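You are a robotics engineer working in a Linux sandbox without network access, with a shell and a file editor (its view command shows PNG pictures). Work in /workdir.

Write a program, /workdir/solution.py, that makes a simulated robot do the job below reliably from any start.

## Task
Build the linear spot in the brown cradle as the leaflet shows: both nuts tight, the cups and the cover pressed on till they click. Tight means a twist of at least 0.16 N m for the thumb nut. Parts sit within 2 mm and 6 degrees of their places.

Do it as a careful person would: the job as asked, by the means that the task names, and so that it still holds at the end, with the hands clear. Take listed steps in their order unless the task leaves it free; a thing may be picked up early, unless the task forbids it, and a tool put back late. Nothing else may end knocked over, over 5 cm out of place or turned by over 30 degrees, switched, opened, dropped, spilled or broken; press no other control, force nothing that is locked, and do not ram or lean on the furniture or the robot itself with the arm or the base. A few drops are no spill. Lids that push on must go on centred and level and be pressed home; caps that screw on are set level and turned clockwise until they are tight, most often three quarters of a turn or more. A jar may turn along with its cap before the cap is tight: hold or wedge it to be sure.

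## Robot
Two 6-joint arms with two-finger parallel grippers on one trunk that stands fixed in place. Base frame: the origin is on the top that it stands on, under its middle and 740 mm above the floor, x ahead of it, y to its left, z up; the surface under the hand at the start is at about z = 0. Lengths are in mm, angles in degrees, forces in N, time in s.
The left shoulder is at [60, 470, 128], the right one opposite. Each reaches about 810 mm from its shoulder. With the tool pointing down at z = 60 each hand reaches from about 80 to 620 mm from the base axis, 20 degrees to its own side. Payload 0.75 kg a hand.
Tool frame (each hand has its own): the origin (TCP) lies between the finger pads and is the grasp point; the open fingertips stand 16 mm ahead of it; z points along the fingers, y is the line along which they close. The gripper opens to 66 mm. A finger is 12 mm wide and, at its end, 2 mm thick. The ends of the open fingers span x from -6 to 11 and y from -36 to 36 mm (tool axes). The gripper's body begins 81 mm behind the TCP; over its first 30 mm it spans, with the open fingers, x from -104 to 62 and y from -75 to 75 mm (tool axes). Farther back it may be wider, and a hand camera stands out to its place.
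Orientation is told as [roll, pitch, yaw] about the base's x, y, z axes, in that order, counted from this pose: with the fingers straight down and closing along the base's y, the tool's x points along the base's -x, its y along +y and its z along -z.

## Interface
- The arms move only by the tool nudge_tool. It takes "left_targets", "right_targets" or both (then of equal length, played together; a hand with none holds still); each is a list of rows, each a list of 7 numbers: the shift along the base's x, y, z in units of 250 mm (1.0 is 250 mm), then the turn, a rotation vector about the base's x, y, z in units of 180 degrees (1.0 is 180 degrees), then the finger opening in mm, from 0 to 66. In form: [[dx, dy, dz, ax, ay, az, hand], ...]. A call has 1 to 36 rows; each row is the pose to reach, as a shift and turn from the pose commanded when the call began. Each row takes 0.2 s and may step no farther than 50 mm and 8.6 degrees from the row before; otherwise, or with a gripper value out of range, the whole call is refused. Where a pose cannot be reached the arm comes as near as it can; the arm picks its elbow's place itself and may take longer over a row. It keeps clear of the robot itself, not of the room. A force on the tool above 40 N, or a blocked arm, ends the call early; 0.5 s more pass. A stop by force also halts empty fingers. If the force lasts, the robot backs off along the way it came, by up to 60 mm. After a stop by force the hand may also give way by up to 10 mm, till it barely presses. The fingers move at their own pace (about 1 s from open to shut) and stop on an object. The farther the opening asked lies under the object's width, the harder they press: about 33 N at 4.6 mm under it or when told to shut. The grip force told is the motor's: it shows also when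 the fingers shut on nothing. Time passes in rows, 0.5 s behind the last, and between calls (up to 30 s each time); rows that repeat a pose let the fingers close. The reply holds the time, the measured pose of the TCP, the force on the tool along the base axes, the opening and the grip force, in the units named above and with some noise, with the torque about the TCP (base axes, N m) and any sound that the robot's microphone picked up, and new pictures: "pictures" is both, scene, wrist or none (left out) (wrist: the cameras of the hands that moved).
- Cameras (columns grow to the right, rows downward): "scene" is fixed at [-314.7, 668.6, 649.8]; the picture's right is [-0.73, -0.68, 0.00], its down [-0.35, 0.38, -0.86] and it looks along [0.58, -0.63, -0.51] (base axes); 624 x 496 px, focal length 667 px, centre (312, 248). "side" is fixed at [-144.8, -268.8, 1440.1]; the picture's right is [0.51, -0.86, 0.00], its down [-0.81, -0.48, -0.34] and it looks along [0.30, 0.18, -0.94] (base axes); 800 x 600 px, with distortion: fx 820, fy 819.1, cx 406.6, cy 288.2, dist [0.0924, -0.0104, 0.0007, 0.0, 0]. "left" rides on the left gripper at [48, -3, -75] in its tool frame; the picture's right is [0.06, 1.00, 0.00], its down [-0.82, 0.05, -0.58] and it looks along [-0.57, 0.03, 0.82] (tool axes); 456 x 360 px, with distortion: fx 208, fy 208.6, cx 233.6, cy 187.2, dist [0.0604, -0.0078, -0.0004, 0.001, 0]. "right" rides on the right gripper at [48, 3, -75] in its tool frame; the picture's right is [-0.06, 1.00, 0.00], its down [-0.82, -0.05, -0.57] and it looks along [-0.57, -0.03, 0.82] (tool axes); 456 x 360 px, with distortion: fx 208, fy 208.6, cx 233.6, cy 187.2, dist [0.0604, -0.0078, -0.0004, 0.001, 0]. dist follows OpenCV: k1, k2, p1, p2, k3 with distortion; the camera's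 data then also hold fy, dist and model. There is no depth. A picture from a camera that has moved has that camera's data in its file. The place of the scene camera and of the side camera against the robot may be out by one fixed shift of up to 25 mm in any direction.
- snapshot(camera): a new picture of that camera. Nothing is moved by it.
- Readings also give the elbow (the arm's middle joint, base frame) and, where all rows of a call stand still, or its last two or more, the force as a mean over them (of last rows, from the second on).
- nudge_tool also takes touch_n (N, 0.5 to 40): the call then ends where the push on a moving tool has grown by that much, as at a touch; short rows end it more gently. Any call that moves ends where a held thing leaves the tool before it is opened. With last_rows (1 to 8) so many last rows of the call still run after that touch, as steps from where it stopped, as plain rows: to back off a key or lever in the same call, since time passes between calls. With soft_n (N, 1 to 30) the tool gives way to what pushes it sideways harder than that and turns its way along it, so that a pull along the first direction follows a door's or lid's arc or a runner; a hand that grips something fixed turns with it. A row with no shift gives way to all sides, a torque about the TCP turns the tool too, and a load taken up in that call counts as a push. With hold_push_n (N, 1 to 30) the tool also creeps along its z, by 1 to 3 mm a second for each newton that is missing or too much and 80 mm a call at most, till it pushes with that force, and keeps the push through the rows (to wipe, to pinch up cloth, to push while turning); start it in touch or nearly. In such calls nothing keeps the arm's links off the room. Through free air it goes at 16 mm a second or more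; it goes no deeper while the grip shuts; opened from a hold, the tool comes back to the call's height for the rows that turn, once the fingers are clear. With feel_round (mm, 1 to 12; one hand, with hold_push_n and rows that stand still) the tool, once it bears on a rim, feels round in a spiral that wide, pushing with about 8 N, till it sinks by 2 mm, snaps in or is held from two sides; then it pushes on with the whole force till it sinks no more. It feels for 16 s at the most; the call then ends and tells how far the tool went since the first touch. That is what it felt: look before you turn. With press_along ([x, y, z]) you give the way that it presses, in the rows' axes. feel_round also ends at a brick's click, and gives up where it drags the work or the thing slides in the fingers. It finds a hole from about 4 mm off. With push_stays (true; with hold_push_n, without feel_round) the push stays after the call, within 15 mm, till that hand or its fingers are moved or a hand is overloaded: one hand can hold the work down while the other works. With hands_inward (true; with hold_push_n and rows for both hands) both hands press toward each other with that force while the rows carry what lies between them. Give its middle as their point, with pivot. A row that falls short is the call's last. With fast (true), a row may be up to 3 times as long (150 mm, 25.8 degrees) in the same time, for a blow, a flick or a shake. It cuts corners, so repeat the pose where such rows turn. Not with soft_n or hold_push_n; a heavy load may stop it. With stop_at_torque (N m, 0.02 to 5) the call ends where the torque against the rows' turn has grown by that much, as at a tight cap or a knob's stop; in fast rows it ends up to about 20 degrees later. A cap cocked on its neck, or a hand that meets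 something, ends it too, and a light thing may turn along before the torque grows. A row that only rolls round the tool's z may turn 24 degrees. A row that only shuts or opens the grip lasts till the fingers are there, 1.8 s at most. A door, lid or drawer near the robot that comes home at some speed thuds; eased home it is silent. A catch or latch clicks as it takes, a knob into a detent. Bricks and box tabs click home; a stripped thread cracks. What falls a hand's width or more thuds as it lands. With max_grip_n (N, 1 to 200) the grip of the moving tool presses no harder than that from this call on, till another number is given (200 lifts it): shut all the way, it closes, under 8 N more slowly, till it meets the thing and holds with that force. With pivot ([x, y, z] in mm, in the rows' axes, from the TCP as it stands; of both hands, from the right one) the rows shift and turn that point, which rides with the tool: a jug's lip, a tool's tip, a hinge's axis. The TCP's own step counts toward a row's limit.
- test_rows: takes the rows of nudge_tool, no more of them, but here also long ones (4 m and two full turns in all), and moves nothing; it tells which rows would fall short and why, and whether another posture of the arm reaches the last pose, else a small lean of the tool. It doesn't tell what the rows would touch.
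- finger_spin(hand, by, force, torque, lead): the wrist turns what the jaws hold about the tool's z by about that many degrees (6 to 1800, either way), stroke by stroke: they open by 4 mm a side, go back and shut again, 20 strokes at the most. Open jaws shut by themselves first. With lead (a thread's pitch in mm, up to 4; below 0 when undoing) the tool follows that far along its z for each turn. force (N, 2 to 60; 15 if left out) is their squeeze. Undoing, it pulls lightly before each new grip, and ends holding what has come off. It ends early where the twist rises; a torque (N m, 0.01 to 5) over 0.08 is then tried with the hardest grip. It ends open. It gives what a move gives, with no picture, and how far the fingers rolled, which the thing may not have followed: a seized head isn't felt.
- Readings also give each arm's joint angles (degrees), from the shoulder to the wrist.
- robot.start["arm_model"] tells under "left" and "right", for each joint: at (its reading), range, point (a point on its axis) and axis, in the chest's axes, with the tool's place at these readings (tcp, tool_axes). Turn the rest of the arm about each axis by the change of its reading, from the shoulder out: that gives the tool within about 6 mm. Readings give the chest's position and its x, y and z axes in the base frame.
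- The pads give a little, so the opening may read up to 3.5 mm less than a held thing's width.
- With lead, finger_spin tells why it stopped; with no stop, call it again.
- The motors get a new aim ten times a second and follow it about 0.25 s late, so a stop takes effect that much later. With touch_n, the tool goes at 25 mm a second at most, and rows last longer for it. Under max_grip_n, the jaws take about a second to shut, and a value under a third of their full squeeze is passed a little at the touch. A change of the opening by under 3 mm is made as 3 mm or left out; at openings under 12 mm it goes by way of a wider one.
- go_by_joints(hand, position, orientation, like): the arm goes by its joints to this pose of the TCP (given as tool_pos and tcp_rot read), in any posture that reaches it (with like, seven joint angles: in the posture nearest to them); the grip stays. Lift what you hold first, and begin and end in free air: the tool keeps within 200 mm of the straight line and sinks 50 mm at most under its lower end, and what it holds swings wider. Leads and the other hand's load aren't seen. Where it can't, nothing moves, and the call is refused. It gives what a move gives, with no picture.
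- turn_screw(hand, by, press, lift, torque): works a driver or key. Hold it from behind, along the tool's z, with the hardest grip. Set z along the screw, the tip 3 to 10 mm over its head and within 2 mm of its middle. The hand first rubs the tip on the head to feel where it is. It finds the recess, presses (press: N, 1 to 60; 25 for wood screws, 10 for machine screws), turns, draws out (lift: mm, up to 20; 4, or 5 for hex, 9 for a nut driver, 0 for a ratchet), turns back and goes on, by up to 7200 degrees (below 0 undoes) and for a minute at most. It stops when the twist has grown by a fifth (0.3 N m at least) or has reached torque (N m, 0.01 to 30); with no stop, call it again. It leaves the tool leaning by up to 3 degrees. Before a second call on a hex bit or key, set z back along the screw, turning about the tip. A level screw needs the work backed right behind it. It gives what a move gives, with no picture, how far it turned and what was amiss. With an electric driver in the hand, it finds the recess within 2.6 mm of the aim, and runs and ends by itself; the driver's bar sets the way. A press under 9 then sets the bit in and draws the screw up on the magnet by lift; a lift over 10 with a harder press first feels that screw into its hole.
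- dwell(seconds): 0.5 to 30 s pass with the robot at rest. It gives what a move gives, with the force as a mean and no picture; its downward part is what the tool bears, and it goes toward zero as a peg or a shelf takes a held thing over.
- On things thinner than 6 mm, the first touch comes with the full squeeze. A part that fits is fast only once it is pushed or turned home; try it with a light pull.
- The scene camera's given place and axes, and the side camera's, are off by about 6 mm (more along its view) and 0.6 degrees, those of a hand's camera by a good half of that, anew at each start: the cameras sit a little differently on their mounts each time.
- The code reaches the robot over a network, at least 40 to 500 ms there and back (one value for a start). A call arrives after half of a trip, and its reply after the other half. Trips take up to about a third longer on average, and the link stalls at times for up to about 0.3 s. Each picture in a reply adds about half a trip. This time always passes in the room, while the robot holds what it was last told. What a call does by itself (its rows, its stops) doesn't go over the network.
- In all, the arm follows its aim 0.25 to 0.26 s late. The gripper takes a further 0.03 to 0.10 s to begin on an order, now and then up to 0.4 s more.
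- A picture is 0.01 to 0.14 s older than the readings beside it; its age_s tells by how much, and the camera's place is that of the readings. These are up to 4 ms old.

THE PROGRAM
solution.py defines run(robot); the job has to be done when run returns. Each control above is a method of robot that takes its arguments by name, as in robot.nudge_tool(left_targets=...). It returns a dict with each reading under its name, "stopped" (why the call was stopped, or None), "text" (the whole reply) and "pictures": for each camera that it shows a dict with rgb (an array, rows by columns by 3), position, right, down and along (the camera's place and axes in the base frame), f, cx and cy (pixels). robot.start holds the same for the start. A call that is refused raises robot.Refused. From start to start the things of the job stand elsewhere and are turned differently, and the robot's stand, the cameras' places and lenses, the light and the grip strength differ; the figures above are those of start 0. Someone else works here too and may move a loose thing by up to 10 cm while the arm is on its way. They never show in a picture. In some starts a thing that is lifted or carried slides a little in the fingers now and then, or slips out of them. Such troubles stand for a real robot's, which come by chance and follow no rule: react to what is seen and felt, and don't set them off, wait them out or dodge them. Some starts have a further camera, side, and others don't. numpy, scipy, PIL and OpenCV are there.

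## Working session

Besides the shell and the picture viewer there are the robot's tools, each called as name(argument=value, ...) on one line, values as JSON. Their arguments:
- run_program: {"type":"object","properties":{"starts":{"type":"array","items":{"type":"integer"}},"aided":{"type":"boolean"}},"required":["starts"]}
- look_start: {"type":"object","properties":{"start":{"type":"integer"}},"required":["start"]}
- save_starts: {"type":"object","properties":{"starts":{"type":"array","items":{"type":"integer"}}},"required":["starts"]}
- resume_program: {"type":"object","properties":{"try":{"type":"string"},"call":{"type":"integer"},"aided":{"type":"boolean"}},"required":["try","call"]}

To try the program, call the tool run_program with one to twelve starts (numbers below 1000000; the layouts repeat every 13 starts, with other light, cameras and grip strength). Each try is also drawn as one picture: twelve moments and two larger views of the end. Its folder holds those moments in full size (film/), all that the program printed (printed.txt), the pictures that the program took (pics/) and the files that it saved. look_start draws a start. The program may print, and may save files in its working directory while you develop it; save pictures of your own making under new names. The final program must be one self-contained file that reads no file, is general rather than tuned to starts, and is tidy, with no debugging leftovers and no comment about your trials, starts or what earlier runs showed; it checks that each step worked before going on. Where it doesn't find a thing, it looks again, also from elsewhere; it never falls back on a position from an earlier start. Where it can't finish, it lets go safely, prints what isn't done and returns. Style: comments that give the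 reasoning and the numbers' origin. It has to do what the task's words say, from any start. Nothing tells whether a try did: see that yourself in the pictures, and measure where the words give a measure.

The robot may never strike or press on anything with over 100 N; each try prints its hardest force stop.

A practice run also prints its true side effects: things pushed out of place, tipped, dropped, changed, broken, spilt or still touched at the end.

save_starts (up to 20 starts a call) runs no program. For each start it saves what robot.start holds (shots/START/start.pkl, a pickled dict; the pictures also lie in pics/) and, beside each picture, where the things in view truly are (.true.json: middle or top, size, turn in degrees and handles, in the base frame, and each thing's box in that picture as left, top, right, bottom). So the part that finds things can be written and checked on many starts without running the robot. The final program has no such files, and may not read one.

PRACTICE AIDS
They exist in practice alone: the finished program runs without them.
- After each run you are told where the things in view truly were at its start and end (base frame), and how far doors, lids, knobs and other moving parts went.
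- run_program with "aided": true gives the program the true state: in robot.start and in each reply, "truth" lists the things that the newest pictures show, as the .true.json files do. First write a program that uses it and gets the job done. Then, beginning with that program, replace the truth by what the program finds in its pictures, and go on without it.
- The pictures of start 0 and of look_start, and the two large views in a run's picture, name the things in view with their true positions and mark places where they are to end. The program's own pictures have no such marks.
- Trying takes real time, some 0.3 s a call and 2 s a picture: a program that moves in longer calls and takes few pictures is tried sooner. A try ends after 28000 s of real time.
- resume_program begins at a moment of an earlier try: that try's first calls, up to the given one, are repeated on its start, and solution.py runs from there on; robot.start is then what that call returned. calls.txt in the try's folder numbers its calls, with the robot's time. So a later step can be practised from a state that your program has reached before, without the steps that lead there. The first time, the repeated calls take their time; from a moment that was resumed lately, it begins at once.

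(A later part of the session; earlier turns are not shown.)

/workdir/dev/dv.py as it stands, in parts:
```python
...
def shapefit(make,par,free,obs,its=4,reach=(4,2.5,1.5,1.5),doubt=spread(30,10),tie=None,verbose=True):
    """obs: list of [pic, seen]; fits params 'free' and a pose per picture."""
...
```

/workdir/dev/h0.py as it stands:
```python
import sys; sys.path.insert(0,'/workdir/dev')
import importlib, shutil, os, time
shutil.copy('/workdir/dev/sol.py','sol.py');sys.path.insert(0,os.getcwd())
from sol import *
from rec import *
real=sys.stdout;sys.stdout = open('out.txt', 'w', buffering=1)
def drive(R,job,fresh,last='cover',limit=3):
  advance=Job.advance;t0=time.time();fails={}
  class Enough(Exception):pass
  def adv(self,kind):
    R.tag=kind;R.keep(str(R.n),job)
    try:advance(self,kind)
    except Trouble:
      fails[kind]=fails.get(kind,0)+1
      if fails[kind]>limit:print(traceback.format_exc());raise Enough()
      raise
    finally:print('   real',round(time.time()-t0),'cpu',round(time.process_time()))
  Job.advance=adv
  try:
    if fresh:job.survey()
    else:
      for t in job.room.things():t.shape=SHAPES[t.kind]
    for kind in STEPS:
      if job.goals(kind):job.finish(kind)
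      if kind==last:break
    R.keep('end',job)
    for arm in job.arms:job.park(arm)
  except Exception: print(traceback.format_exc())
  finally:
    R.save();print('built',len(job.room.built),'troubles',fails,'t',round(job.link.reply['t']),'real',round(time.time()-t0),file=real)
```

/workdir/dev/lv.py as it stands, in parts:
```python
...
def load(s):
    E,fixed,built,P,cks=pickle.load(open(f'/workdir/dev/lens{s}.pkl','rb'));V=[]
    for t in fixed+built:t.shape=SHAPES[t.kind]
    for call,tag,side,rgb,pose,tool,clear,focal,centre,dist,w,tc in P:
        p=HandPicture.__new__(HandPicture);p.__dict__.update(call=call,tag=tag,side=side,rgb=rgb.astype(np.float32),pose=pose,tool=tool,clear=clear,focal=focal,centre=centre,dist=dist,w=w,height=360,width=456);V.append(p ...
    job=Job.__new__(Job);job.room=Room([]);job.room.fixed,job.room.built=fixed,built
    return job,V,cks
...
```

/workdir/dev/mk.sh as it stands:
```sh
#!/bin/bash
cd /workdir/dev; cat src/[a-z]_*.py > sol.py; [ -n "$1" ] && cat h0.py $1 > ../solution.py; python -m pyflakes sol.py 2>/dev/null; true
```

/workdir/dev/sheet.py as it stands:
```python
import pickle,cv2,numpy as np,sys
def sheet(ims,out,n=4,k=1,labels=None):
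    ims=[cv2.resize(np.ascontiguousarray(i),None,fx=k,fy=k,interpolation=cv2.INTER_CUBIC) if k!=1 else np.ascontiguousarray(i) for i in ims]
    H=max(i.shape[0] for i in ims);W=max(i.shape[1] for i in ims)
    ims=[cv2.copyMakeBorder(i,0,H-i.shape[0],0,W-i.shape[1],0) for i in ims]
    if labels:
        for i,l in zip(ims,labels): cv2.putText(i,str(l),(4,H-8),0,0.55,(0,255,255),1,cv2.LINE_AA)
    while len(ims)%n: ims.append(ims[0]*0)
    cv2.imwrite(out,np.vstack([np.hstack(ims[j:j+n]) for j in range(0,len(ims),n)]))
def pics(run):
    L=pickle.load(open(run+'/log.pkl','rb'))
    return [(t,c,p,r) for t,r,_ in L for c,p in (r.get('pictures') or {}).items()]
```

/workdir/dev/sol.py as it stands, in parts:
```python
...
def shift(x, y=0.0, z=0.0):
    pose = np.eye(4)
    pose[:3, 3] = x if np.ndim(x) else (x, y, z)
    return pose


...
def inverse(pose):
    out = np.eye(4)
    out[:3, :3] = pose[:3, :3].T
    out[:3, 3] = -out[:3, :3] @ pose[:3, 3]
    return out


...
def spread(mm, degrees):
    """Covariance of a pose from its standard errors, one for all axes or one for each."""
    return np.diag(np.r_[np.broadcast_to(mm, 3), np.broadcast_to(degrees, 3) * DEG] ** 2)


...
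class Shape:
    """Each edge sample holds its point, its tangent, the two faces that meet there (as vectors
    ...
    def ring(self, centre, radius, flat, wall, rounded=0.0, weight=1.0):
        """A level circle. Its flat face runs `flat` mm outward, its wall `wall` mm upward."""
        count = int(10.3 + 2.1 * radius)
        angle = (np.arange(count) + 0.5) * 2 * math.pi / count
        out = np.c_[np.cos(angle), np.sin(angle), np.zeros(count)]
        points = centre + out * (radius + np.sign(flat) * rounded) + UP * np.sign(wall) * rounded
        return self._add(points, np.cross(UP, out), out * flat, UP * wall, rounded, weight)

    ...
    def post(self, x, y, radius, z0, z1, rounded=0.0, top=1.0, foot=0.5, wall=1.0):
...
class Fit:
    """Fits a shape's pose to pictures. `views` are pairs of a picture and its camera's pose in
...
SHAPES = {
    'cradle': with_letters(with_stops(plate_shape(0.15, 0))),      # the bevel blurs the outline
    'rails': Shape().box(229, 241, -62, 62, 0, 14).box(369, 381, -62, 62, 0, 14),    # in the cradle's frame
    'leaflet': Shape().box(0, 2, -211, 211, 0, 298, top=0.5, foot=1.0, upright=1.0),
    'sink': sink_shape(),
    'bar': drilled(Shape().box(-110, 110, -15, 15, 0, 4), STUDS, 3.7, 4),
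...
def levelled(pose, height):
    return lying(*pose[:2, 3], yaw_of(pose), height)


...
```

View /workdir/dev/v/a.png

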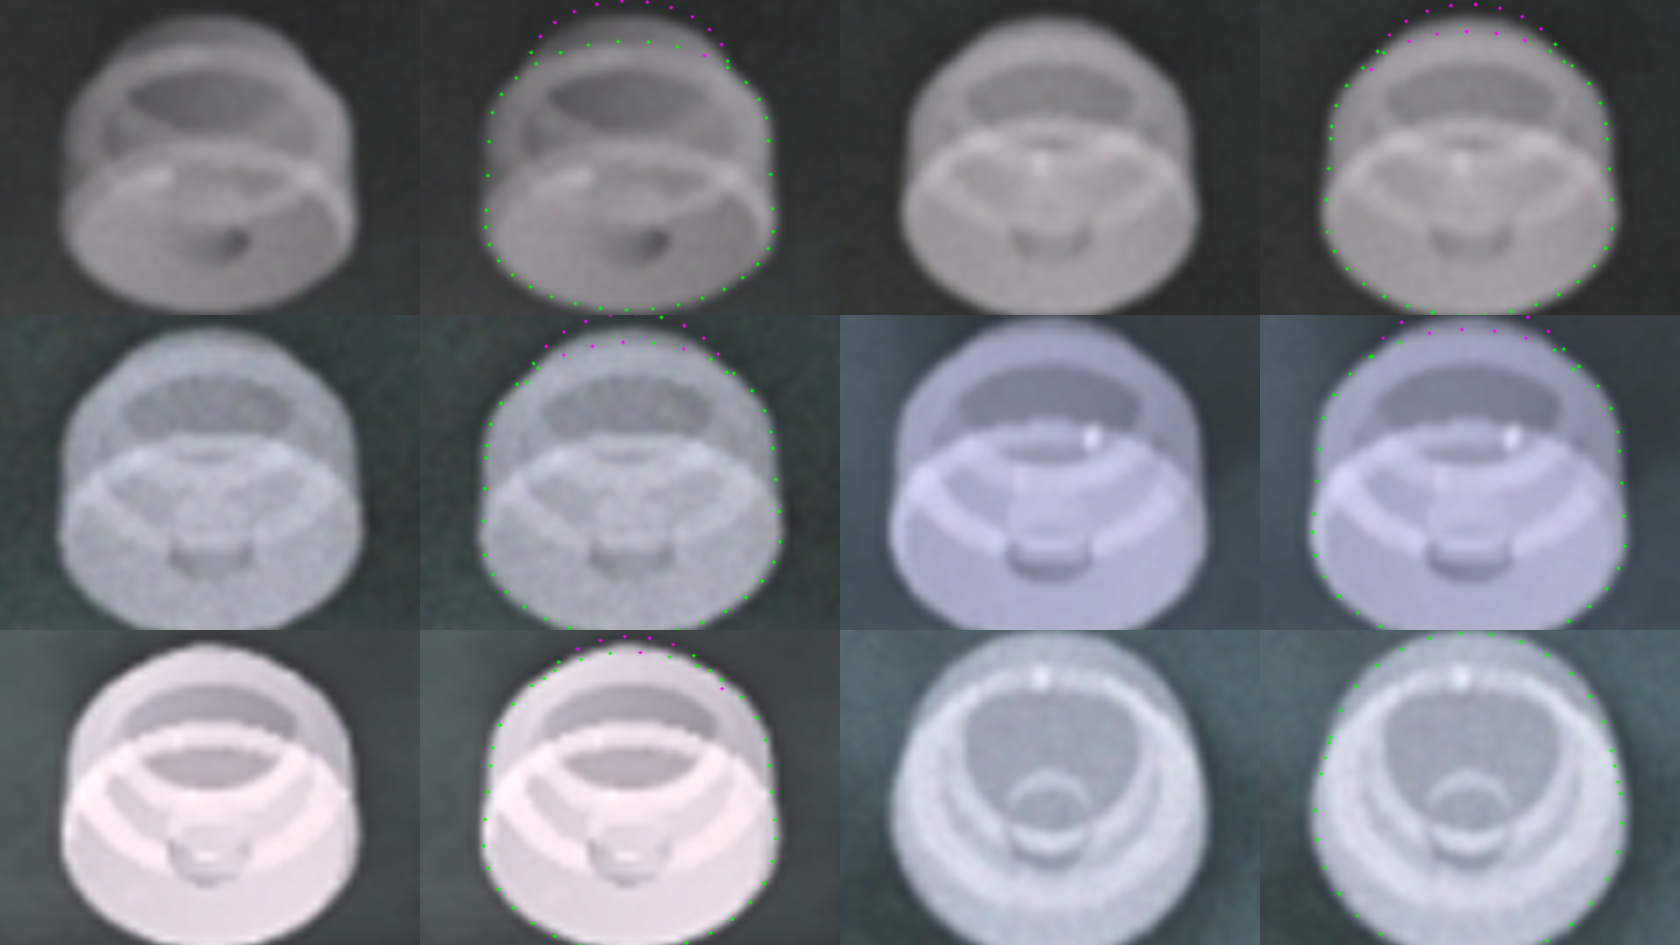

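```bash
cd /workdir/dev; cat > t30.py <<'EOF'
from dv import *
D=pickle.load(open('lenstake.pkl','rb'))
def mk(r=10.3,r1=10.3,h1=6,rf=6.5,h=15,wf=.6,w1=1,ro=.3,top=1):
    sh=Shape().post(0,0,r,h1,h,ro,top=top,foot=0).ring((0,0,h1),r1,-r1,9,ro,w1).post(0,0,rf,0,6,.3,top=0,foot=wf,wall=0);sh.is_clear=True;return sh
obs=[]
for s,P,V in D:
    f=Fit([(v,v.pose) for v in V[:2]],mk(),levelled(P,0),spread((1,1,.2),.1))
    obs+=[[v,inverse(v.pose)@f.pose,spread((.5,.5,.3),.2)] for v in V[:2]]
par=shapefit(mk,dict(r=10.3,r1=10.3,h1=6,rf=6.5,h=15),['r','r1','h1','rf','h'],obs,reach=(2.5,1.5,1.5,1.5))
par=shapefit(mk,dict(r=10.3,r1=10.3,h1=6,rf=6.5,h=15),['r1','rf'],obs,reach=(2.5,1.5,1.5,1.5))
for name,sh in(('old',SHAPES['lens']),('new',mk(**par)),('w.5',mk(**par,w1=.5,wf=1)),('sharp',mk(**par,w1=.5,wf=1,ro=0))):
    out=[]
    for s,P,V in D:
        f=Fit([(v,v.pose) for v in V[:2]],sh,levelled(P,0),spread((1,1,.2),.1));p=V[2]
        g=Fit([(p,p.pose)],sh,f.pose,spread((2,2,.5),(1,.5,2)))
        alt=max(Fit([(p,p.pose)],sh,g.pose@shift(x,0,z),spread(1,1.5)).score for x,z in((5,0),(-5,0),(0,-4),(0,4),(5,-4),(-5,-4)))
        out.append('%.2f/%.2f/%.2f'%(f.score,g.score,alt))
    print(name,*out)
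EOF
python t30.py
```

```text
rms 0.195 r=10.47(0.02) r1=10.44(0.04) h1=5.83(0.14) rf=6.87(0.09) h=14.68(0.11)
rms 0.232 r1=10.41(0.03) rf=6.72(0.05)
old 0.90/0.56/0.59 0.88/0.73/0.75 0.90/0.81/0.82 0.88/0.80/0.76 0.90/0.80/0.85 0.91/0.73/0.77 0.92/0.67/0.70 0.90/0.72/0.79 0.86/0.87/0.80 0.91/0.88/0.89 0.96/0.91/0.90 1.00/0.95/1.00
new 0.96/0.69/0.72 0.94/0.75/0.80 0.95/0.91/0.89 0.95/0.89/0.85 0.91/0.94/0.94 0.96/0.73/0.74 0.97/0.73/0.81 0.96/0.79/0.85 0.92/0.96/0.90 0.96/0.92/0.92 0.98/1.00/1.00 0.99/1.00/1.00
w.5 0.95/0.79/0.85 0.96/0.81/0.88 0.95/0.86/0.87 0.97/0.88/0.90 0.92/0.88/0.88 0.97/0.80/0.87 0.98/0.80/0.86 0.97/0.86/0.86 0.90/0.93/0.87 0.97/0.91/0.91 0.99/1.00/0.96 1.00/1.00/1.00
sharp 0.82/0.81/0.86 0.92/0.85/0.94 0.88/0.71/0.83 0.94/0.86/0.94 0.84/0.70/0.83 0.88/0.91/0.92 0.94/0.91/0.94 0.96/0.94/0.96 0.78/0.68/0.85 0.94/0.91/0.93 0.95/0.97/1.00 0.90/0.96/1.00
```

```bash
cd /workdir/dev; ls; wc -l src/*; cat mk.sh
```

```text
__pycache__
ba.pkl
ba.py
cal0.pkl
cal1.pkl
cal1.py
cal12.pkl
cal2.pkl
cal2.py
cam.py
cr.pkl
dv.py
e1.py
e2.py
e3.py
e4.py
e5.py
e6.py
e7.py
ed.py
fitcradle.py
fitfinger.py
h0.py
inv0.pkl
inv1.pkl
inv10.pkl
inv11.pkl
inv2.pkl
inv3.pkl
inv4.pkl
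inv5.pkl
inv6.pkl
inv7.pkl
inv8.pkl
inv9.pkl
last.py
lens29.pkl
lens30.pkl
lens31.pkl
lens32.pkl
lens33.pkl
lens34.pkl
lens35.pkl
lens36.pkl
lens37.pkl
lens38.pkl
lenstake.pkl
lib0.py
lv.py
mk.sh
o0.txt
o5.txt
old
plot.py
rec.py
round.pkl
seat.pkl
seg.sh
sheet.py
sinksets.pkl
sol.py
src
t.py
t10.py
t11.py
t12.py
t13.py
t14.py
t15.py
t16.py
t17.py
t18.py
t19.py
t2.py
t20.py
t21.py
t22.py
t23.py
t24.py
t25.py
t26.py
t27.py
t28.py
t29.py
t3.py
t30.py
t4.py
t5.py
t6.py
t7.py
t8.py
t9.py
t_top.py
tcal.py
true.pkl
tv.py
v
x1.py
x2.py
x3.py
x4.py
x5.py
x6.py
x7.py
x8.py
x9.py
xl.py
y1.py
y2.py
y3.py
y4.py
y5.py
    88 src/a_geom.py
   314 src/b_vision.py
   153 src/c_arm.py
   126 src/d_parts.py
    71 src/e_calib.py
   290 src/f_motion.py
   124 src/g_find.py
   191 src/h_plan.py
   571 src/i_job.py
  1928 total
#!/bin/bash
cd /workdir/dev; cat src/[a-z]_*.py > sol.py; [ -n "$1" ] && cat h0.py $1 > ../solution.py; python -m pyflakes sol.py 2>/dev/null; true
```

```bash
cd /workdir/dev; cat src/a_geom.py src/b_vision.py
```

```text
import collections
import contextlib
import copy
import itertools
import math

import cv2
import numpy as np
from scipy.optimize import linear_sum_assignment
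from scipy.spatial.transform import Rotation

# --------------------------------------------------------------------------------------
# Rigid poses: 4 x 4 matrices in mm. A twist is (shift in mm, rotation vector in radians).
# --------------------------------------------------------------------------------------
DEG = math.pi / 180
UP = np.array([0.0, 0.0, 1.0])


def unit(v):
    v = np.asarray(v, float)
    return v / np.maximum(np.linalg.norm(v, axis=-1, keepdims=True), 1e-12)


def wrap(angle, period=2 * math.pi):
    return (angle + period / 2) % period - period / 2


def shift(x, y=0.0, z=0.0):
    pose = np.eye(4)
    pose[:3, 3] = x if np.ndim(x) else (x, y, z)
    return pose


def turn(axis, angle):
    i, j = {'x': (1, 2), 'y': (2, 0), 'z': (0, 1)}[axis]
    pose = np.eye(4)
    pose[i, i] = pose[j, j] = math.cos(angle)
    pose[j, i] = math.sin(angle)
    pose[i, j] = -pose[j, i]
    return pose


def lying(x, y, yaw, z=0.0):
    return shift(x, y, z) @ turn('z', yaw)


def yaw_of(pose):
    return math.atan2(pose[1, 0], pose[0, 0])


def inverse(pose):
    out = np.eye(4)
    out[:3, :3] = pose[:3, :3].T
    out[:3, 3] = -out[:3, :3] @ pose[:3, 3]
    return out


def carry(pose, points):
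    return np.asarray(points, float) @ pose[:3, :3].T + pose[:3, 3]


def from_twist(twist):
    pose = shift(twist[:3])
    pose[:3, :3] = cv2.Rodrigues(np.array(twist[3:], float))[0]
    return pose


def to_twist(pose):
    return np.r_[pose[:3, 3], Rotation.from_matrix(pose[:3, :3]).as_rotvec()]


def difference(a, b):
    """The shift of the origin and the turn, in the outer axes, that take pose b to pose a."""
    return np.r_[a[:3, 3] - b[:3, 3], to_twist(a @ inverse(b))[3:]]


def adjoint(pose):
    """Turns a twist in the pose's own axes into the same motion in the outer axes."""
    rot = pose[:3, :3]
    out = np.kron(np.eye(2), rot)
    out[:3, 3:] = np.cross(pose[:3, 3], rot.T).T
    return out


def spread(mm, degrees):
    """Covariance of a pose from its standard errors, one for all axes or one for each."""
    return np.diag(np.r_[np.broadcast_to(mm, 3), np.broadcast_to(degrees, 3) * DEG] ** 2)


# --------------------------------------------------------------------------------------
# Shapes: the edges that a part shows and the solids with which it hides others.
# --------------------------------------------------------------------------------------
class Shape:
    """Each edge sample holds its point, its tangent, the two faces that meet there (as vectors
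    across them), the radius by which the edge is rounded, and a weight."""
    is_clear = False                        # does it show by its tint only?

    def __init__(self):
        self.edges = np.zeros((0, 14))
        self.walls = []                     # upright cylinders: x, y, z0, z1, radius, weight
        self.solids = []                    # pose, half sizes, is it round

    def _add(self, points, tangents, face_a, face_b, radius, weight):
        ones = np.ones((len(points), 1))
        rows = np.hstack([points, ones * tangents, ones * face_a, ones * face_b,
                          ones * radius, ones * weight])
        self.edges = np.vstack([self.edges, rows])
        return self

    def line(self, a, b, face_a, face_b, radius=0.0, weight=1.0):
        a, b = np.array(a, float), np.array(b, float)
        length = np.linalg.norm(b - a)
        # Corners blur, so the samples keep off them; long edges need fewer per mm.
        count = max(1, int(1.9 * length ** 0.62 - 1.3))
        margin = min(0.35, 1.3 / length)
        at = margin + (1 - 2 * margin) * (np.arange(count)[:, None] + 0.5) / count
        return self._add(a + at * (b - a), (b - a) / length, face_a, face_b, radius, weight)

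    def ring(self, centre, radius, flat, wall, rounded=0.0, weight=1.0):
        """A level circle. Its flat face runs `flat` mm outward, its wall `wall` mm upward."""
        count = int(10.3 + 2.1 * radius)
        angle = (np.arange(count) + 0.5) * 2 * math.pi / count
        out = np.c_[np.cos(angle), np.sin(angle), np.zeros(count)]
        points = centre + out * (radius + np.sign(flat) * rounded) + UP * np.sign(wall) * rounded
        return self._add(points, np.cross(UP, out), out * flat, UP * wall, rounded, weight)

    def outline_of(self, x0, x1, y0, y1, z, flat, wall, rounded=0.0, weight=1.0):
        """A level rectangle, with faces as for a ring."""
        grow = np.sign(flat) * rounded
        z = z + np.sign(wall) * rounded
        corners = np.array([[x0 - grow, y0 - grow, z], [x1 + grow, y0 - grow, z],
                            [x1 + grow, y1 + grow, z], [x0 - grow, y1 + grow, z]])
        for a, b in zip(corners, np.roll(corners, -1, 0)):
            self.line(a, b, np.cross(unit(b - a), UP) * flat, UP * wall, rounded, weight)
        return self

    def solid(self, x0, x1, y0, y1, z0, z1, is_round=False):
        low, high = np.array([x0, y0, z0], float), np.array([x1, y1, z1], float)
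        self.solids.append((shift((low + high) / 2), (high - low) / 2, is_round))
        return self

    def box(self, x0, x1, y0, y1, z0, z1, rounded=0.0, top=1.0, foot=0.5, upright=0.5):
        width, height = min(x1 - x0, y1 - y0), z1 - z0
        self.outline_of(x0, x1, y0, y1, z1, -width, -height, rounded, top)
        if foot:
            self.outline_of(x0, x1, y0, y1, z0, -width, height, rounded, foot)
        if upright and height > 5:
            for x, dx in ((x0 + rounded, x1 - x0), (x1 - rounded, x0 - x1)):
                for y, dy in ((y0 + rounded, y1 - y0), (y1 - rounded, y0 - y1)):
                    self.line((x, y, z0), (x, y, z1), (dx, 0, 0), (0, dy, 0), rounded, upright)
        r = rounded
        return self.solid(x0 + r, x1 - r, y0 + r, y1 - r, z0 + r, z1 - r)

    def post(self, x, y, radius, z0, z1, rounded=0.0, top=1.0, foot=0.5, wall=1.0):
        if top:
            self.ring((x, y, z1), radius, -radius, z0 - z1, rounded, top)
        if foot:
            self.ring((x, y, z0), radius, -radius, z1 - z0, rounded, foot)
        if wall:
            self.walls.append((x, y, z0, z1, radius, wall))
        r = radius - rounded
        return self.solid(x - r, x + r, y - r, y + r, z0 + rounded, z1 - rounded, True)

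    def join(self, other, pose=np.eye(4), weight=1.0):
        """Adds another upright shape; with no weight it only hides things."""
        if weight:
            rows = other.edges.copy()
            rows[:, :12] = (rows[:, :12].reshape(-1, 3) @ pose[:3, :3].T).reshape(-1, 12)
            rows[:, :3] += pose[:3, 3]
            rows[:, 13] *= weight
            self.edges = np.vstack([self.edges, rows])
            for x, y, z0, z1, radius, wall in other.walls:
                x, y, z = carry(pose, (x, y, z0))
                self.walls.append((x, y, z, z + z1 - z0, radius, wall * weight))
        self.solids += [(pose @ at, half, is_round) for at, half, is_round in other.solids]
        return self

    def distance(self, points):
        """From each point to the nearest solid; below zero inside one."""
        nearest = np.full(points.shape[:-1], np.inf)
        for pose, half, is_round in self.solids:
            out = np.abs((points - pose[:3, 3]) @ pose[:3, :3])
            if is_round:
                out[..., 0] = np.hypot(out[..., 0], out[..., 1])
                out[..., 1] = -np.inf
            out -= half
            gap = np.sqrt((np.maximum(out, 0) ** 2).sum(-1)) + np.minimum(out.max(-1), 0)
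            nearest = np.minimum(nearest, gap)
        return nearest

    def hides(self, points, eye, grow=-0.15):
        """Which points lie behind a solid, with the solids grown by so many mm."""
        hidden = np.zeros(len(points), bool)
        for pose, half, is_round in self.solids:
            start = (points - pose[:3, 3]) @ pose[:3, :3]
            way = (eye - points) @ pose[:3, :3] + 1e-9
            half = np.maximum(half + grow, 0.01)
            near, far = (-half - start) / way, (half - start) / way
            enter, leave = np.minimum(near, far).max(1), np.maximum(near, far).min(1)
            if is_round:
                a = (way[:, :2] ** 2).sum(1)
                b = (way[:, :2] * start[:, :2]).sum(1)
                root = b * b - a * ((start[:, :2] ** 2).sum(1) - half[0] ** 2)
                root = np.sqrt(np.maximum(root, 0))
                enter, leave = np.maximum(enter, (-b - root) / a), np.minimum(leave, (root - b) / a)
            hidden |= np.maximum(enter, 0) < np.minimum(leave, 1)
        return hidden

    def facing(self, eye):
        """The edge samples for one eye: points, tangents, the way across them, how far the two
        faces run that way, and weights. Rounded edges show only where they are the outline."""
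        rows = [self.edges]
        for x, y, z0, z1, radius, weight in self.walls:
            toward = math.atan2(eye[1] - y, eye[0] - x)
            graze = math.acos(min(1.0, radius / max(math.hypot(eye[0] - x, eye[1] - y), 1e-6)))
            count = max(1, int((z1 - z0) / 2.3))
            for angle in (toward + graze, toward - graze):
                out = np.array([math.cos(angle), math.sin(angle), 0.0]) * radius
                wall = np.tile(np.r_[out + (x, y, 0), UP, -out, -out, 0.0, weight], (count, 1))
                wall[:, 2] = z0 + (z1 - z0) * (np.arange(count) + 0.5) / count
                rows.append(wall)
        rows = np.vstack(rows)
        points, tangents, radius = rows[:, :3], rows[:, 3:6], rows[:, 12]
        across = np.cross(tangents, unit(eye - points))
        weights = rows[:, 13] * (np.linalg.norm(across, axis=1) > 0.25)
        across = unit(across)
        across *= np.where((across * rows[:, 6:9]).sum(1) < 0, -1.0, 1.0)[:, None]
        runs = np.c_[(across * rows[:, 6:9]).sum(1), (across * rows[:, 9:12]).sum(1)]
        crease = runs[:, 1] < 0
        points = points - across * (radius * ~crease)[:, None]
        return points, tangents, across, runs, weights * ~(crease & (radius > 0))


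# --------------------------------------------------------------------------------------
# Pictures and the fitting of shapes to them.
# --------------------------------------------------------------------------------------
def disc(radius):
    return cv2.getStructuringElement(cv2.MORPH_ELLIPSE, (2 * radius + 1,) * 2)


class Picture:
    def __init__(self, data):
        self.rgb = np.asarray(data['rgb'], np.float32)
        self.height, self.width = self.rgb.shape[:2]
        self.focal = np.array([data['f'], data.get('fy', data['f'])], float)
        self.centre = np.array([data['cx'], data['cy']], float) - 0.5       # to array indices
        self.dist = np.array(data.get('dist', np.zeros(5)), float)
        self.told = shift(np.array(data['position'], float))
        axes = np.array([data['right'], data['down'], data['along']], float).T
        self.told[:3, :3] = Rotation.from_matrix(axes).as_matrix()
        self.pose = self.told
        self.clear = np.ones((self.height, self.width), bool)

    def project(self, points):
        """Pixels of points in the camera's axes, by OpenCV's lens model."""
        flat = points[..., :2] / np.maximum(points[..., 2:], 1e-3)
        x, y = flat[..., 0], flat[..., 1]
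        r2 = np.minimum(x * x + y * y, 3.5)         # the polynomial folds back beyond the corners
        k1, k2, p1, p2, k3 = self.dist
        radial = 1 + r2 * (k1 + r2 * (k2 + r2 * k3))
        bent = np.stack([x * radial + 2 * p1 * x * y + p2 * (r2 + 2 * x * x),
                         y * radial + 2 * p2 * x * y + p1 * (r2 + 2 * y * y)], -1)
        return np.where(points[..., 2:] > 5, np.clip(bent * self.focal + self.centre, -1e4, 1e4), -1e4)

    def shows(self, pixels, border=3):
        x, y = np.round(pixels[..., 0]).astype(int), np.round(pixels[..., 1]).astype(int)
        inside = (x >= border) & (y >= border) & (x < self.width - border) & (y < self.height - border)
        return inside & self.clear[np.where(inside, y, 0), np.where(inside, x, 0)]

    def mask(self, points, margin):
        """Marks the hull of some points (in the camera's axes) as not to be used."""
        pixels = np.round(self.project(points[points[:, 2] > 5.1])).astype(np.int32)
        if len(pixels):
            covered = np.zeros((self.height, self.width), np.uint8)
            cv2.fillConvexPoly(covered, cv2.convexHull(pixels), 1)
            self.clear &= cv2.dilate(covered, disc(margin)) == 0

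    def tinted(self):
        """A clear lens is as bright as the white carrier, but 7 % bluer: that as a fourth colour."""
        return np.dstack([self.rgb, cv2.GaussianBlur(self.rgb @ np.float32((-8, -8, 16)), (0, 0), 1.0)])

    def sample(self, pixels, image=None):
        image = self.rgb if image is None else image
        return cv2.remap(image, pixels.astype(np.float32), None, cv2.INTER_CUBIC,
                         borderMode=cv2.BORDER_REPLICATE)


class Marks:
    """The edge samples of a shape that a picture should show, and the edges found near them."""
    STEP = 0.5
    PIXEL_ERROR = 0.5       # per sample; neighbours err together, so above the bare noise

    def __init__(self, picture, seen, shape, cover=None):
        self.picture, self.image = picture, picture.tinted() if shape.is_clear else picture.rgb
        eye = inverse(seen)[:3, 3]
        points, tangents, across, runs, weights = shape.facing(eye)
        pixels = picture.project(carry(seen, points))
        index = np.nonzero((weights > 0) & picture.shows(pixels))[0]
        hidden = shape.hides(points[index], eye)
        if cover is not None:
            hidden |= cover.hides(points[index], eye, 1.5)
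        index = index[~hidden]
        points, pixels, runs = points[index], pixels[index], runs[index]
        along = unit(picture.project(carry(seen, points + 0.1 * tangents[index])) - pixels)
        normals = np.c_[-along[:, 1], along[:, 0]]
        gain = ((picture.project(carry(seen, points + 0.1 * across[index])) - pixels) * normals).sum(1) / 0.1
        normals *= np.where(gain < 0, -1.0, 1.0)[:, None]
        # A face seen nearly edge-on merges with its neighbour's edge: creases beside it are
        # dropped and outlines count for less.
        narrow = np.abs(runs * gain[:, None]).min(1) < 2.0
        weights = weights[index] * np.where(narrow, 0.4 * (runs[:, 1] >= 0), 1.0)
        keep = weights > 0
        self.index, self.points, self.pixels = index[keep], points[keep], pixels[keep]
        self.normals, self.weights = normals[keep], weights[keep]
        # Blur and bevels make a whole shape look a little larger or smaller, which would else be
        # taken for distance. The swell counts in standard errors: 0.15 pixels and 0.15 mm.
        self.swell, self.swelling = 0.0, (0.15 + 0.15 * np.abs(gain[keep])) * (runs[keep, 1] >= 0)

    def search(self, reach):
        """Finds the colour steps within so many pixels across each sample."""
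        offsets = np.arange(-reach - 1, reach + 1.01, self.STEP)
        along = np.c_[self.normals[:, 1], -self.normals[:, 0]][:, None]
        line = self.pixels[:, None] + offsets[None, :, None] * self.normals[:, None]
        profile = sum(self.picture.sample(line + k * along, self.image) for k in (-0.8, 0, 0.8)) / 3
        # Steps count against the local brightness, so that dark parts weigh like bright ones.
        step = np.linalg.norm(profile[:, 2:] - profile[:, :-2], axis=2)
        strength = step / (profile[:, 1:-1, :3].mean(2) + 40)
        before, here, after = step[:, :-2], step[:, 1:-1], step[:, 2:]
        peak = (here > before) & (here >= after) & self.picture.shows(line[:, 2:-2], 2)
        self.offsets = offsets[2:-2] + self.STEP * 0.5 * (before - after) / np.minimum(before - 2 * here + after, -1e-6)
        strength = strength[:, 1:-1] * peak
        self.strength = strength * (strength > 0.06)

    def match(self, seen, scale):
        """Residuals to the likeliest step of each sample, and how far to trust them."""
        moved = ((self.picture.project(carry(seen, self.points)) - self.pixels) * self.normals).sum(1)
        gaps = self.offsets - (moved + self.swell * self.swelling)[:, None]
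        merit = self.strength / (self.strength + 0.25) * np.exp(-0.5 * (gaps / (1.5 * scale + 0.5)) ** 2)
        rows, best = np.arange(len(gaps)), merit.argmax(1)
        gap, strength = gaps[rows, best], self.strength[rows, best]
        trust = strength ** 2 / (strength ** 2 + 0.15 ** 2) / (1 + (gap / scale) ** 2) ** 2
        return np.where(strength > 0, gap, 0.0), np.where(strength > 0, trust, 0.0)

    def evidence(self, seen, scale):
        """Normal equations for the shape's twist, and the weight of the samples that fit."""
        gap, trust = self.match(seen, scale)
        slopes = np.c_[self.slopes(seen), self.swelling]
        weighted = slopes.T * (trust * self.weights / self.PIXEL_ERROR ** 2)
        info, push = weighted @ slopes, weighted @ gap
        info[6, 6] += 1
        push[6] -= self.swell
        self.swell = np.clip(self.swell + push[6] / info[6, 6], -2.5, 2.5)
        share = info[:6, 6] / info[6, 6]
        return (info[:6, :6] - np.outer(share, info[6, :6]), push[:6] - share * push[6],
                self.weights @ ((np.abs(gap) < 0.9) & (trust > 0.03)))

    def slopes(self, seen):
        """Pixels across the edge for each unit of the shape's own twist."""
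        local = carry(seen, self.points)
        pull = self.normals * self.picture.focal / local[:, 2:]
        pull = np.c_[pull, -(pull * local[:, :2]).sum(1) / local[:, 2]] @ seen[:3, :3]
        return np.c_[pull, np.cross(self.points, pull)]


class Fit:
    """Fits a shape's pose to pictures. `views` are pairs of a picture and its camera's pose in
    the frame of `guess`; `doubt` is the guess's covariance; `cover` (in that frame) hides."""

    def __init__(self, views, shape, guess, doubt, reaches=(5, 2.5, 1.5), cover=None):
        prior = np.linalg.inv(doubt)
        self.pose, self.info = guess, np.zeros((6, 6))
        self.count = self.score = 0.0
        for reach in reaches:
            hide = None if cover is None else Shape().join(cover, inverse(self.pose), 0)
            marks = [(Marks(picture, inverse(camera) @ self.pose, shape, hide), inverse(camera))
                     for picture, camera in views]
            marks = [(mark, eye) for mark, eye in marks if len(mark.points)]
            if not marks:
                break
            for mark, _ in marks:
                mark.search(reach + 1)
            for scale in np.geomspace(reach * 0.7, max(0.6, reach * 0.3), 5):
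                self.info, push, found = map(sum, zip(*(mark.evidence(eye @ self.pose, scale)
                                                        for mark, eye in marks)))
                push -= prior @ to_twist(inverse(guess) @ self.pose)
                self.pose = self.pose @ from_twist(np.linalg.solve(self.info + prior, push))
            self.count = sum(mark.weights.sum() for mark, _ in marks)
            self.score = found / self.count
        self.doubt = np.linalg.inv(self.info + prior)


def best_fit(views, shape, guesses, doubt, cover=None, good=0.85, lead=0.04):
    """Fits from one guess after another till the score is good. A later one has to lead to win."""
    best = None
    for guess in guesses:
        fit = Fit(views, shape, guess, doubt, (5, 2.5, 1.5), cover)
        fit.score *= min(1.0, fit.count / 15)
        if best is None or fit.score > best.score + lead:
            best = fit
        if best.score > good:
            break
    return best
```

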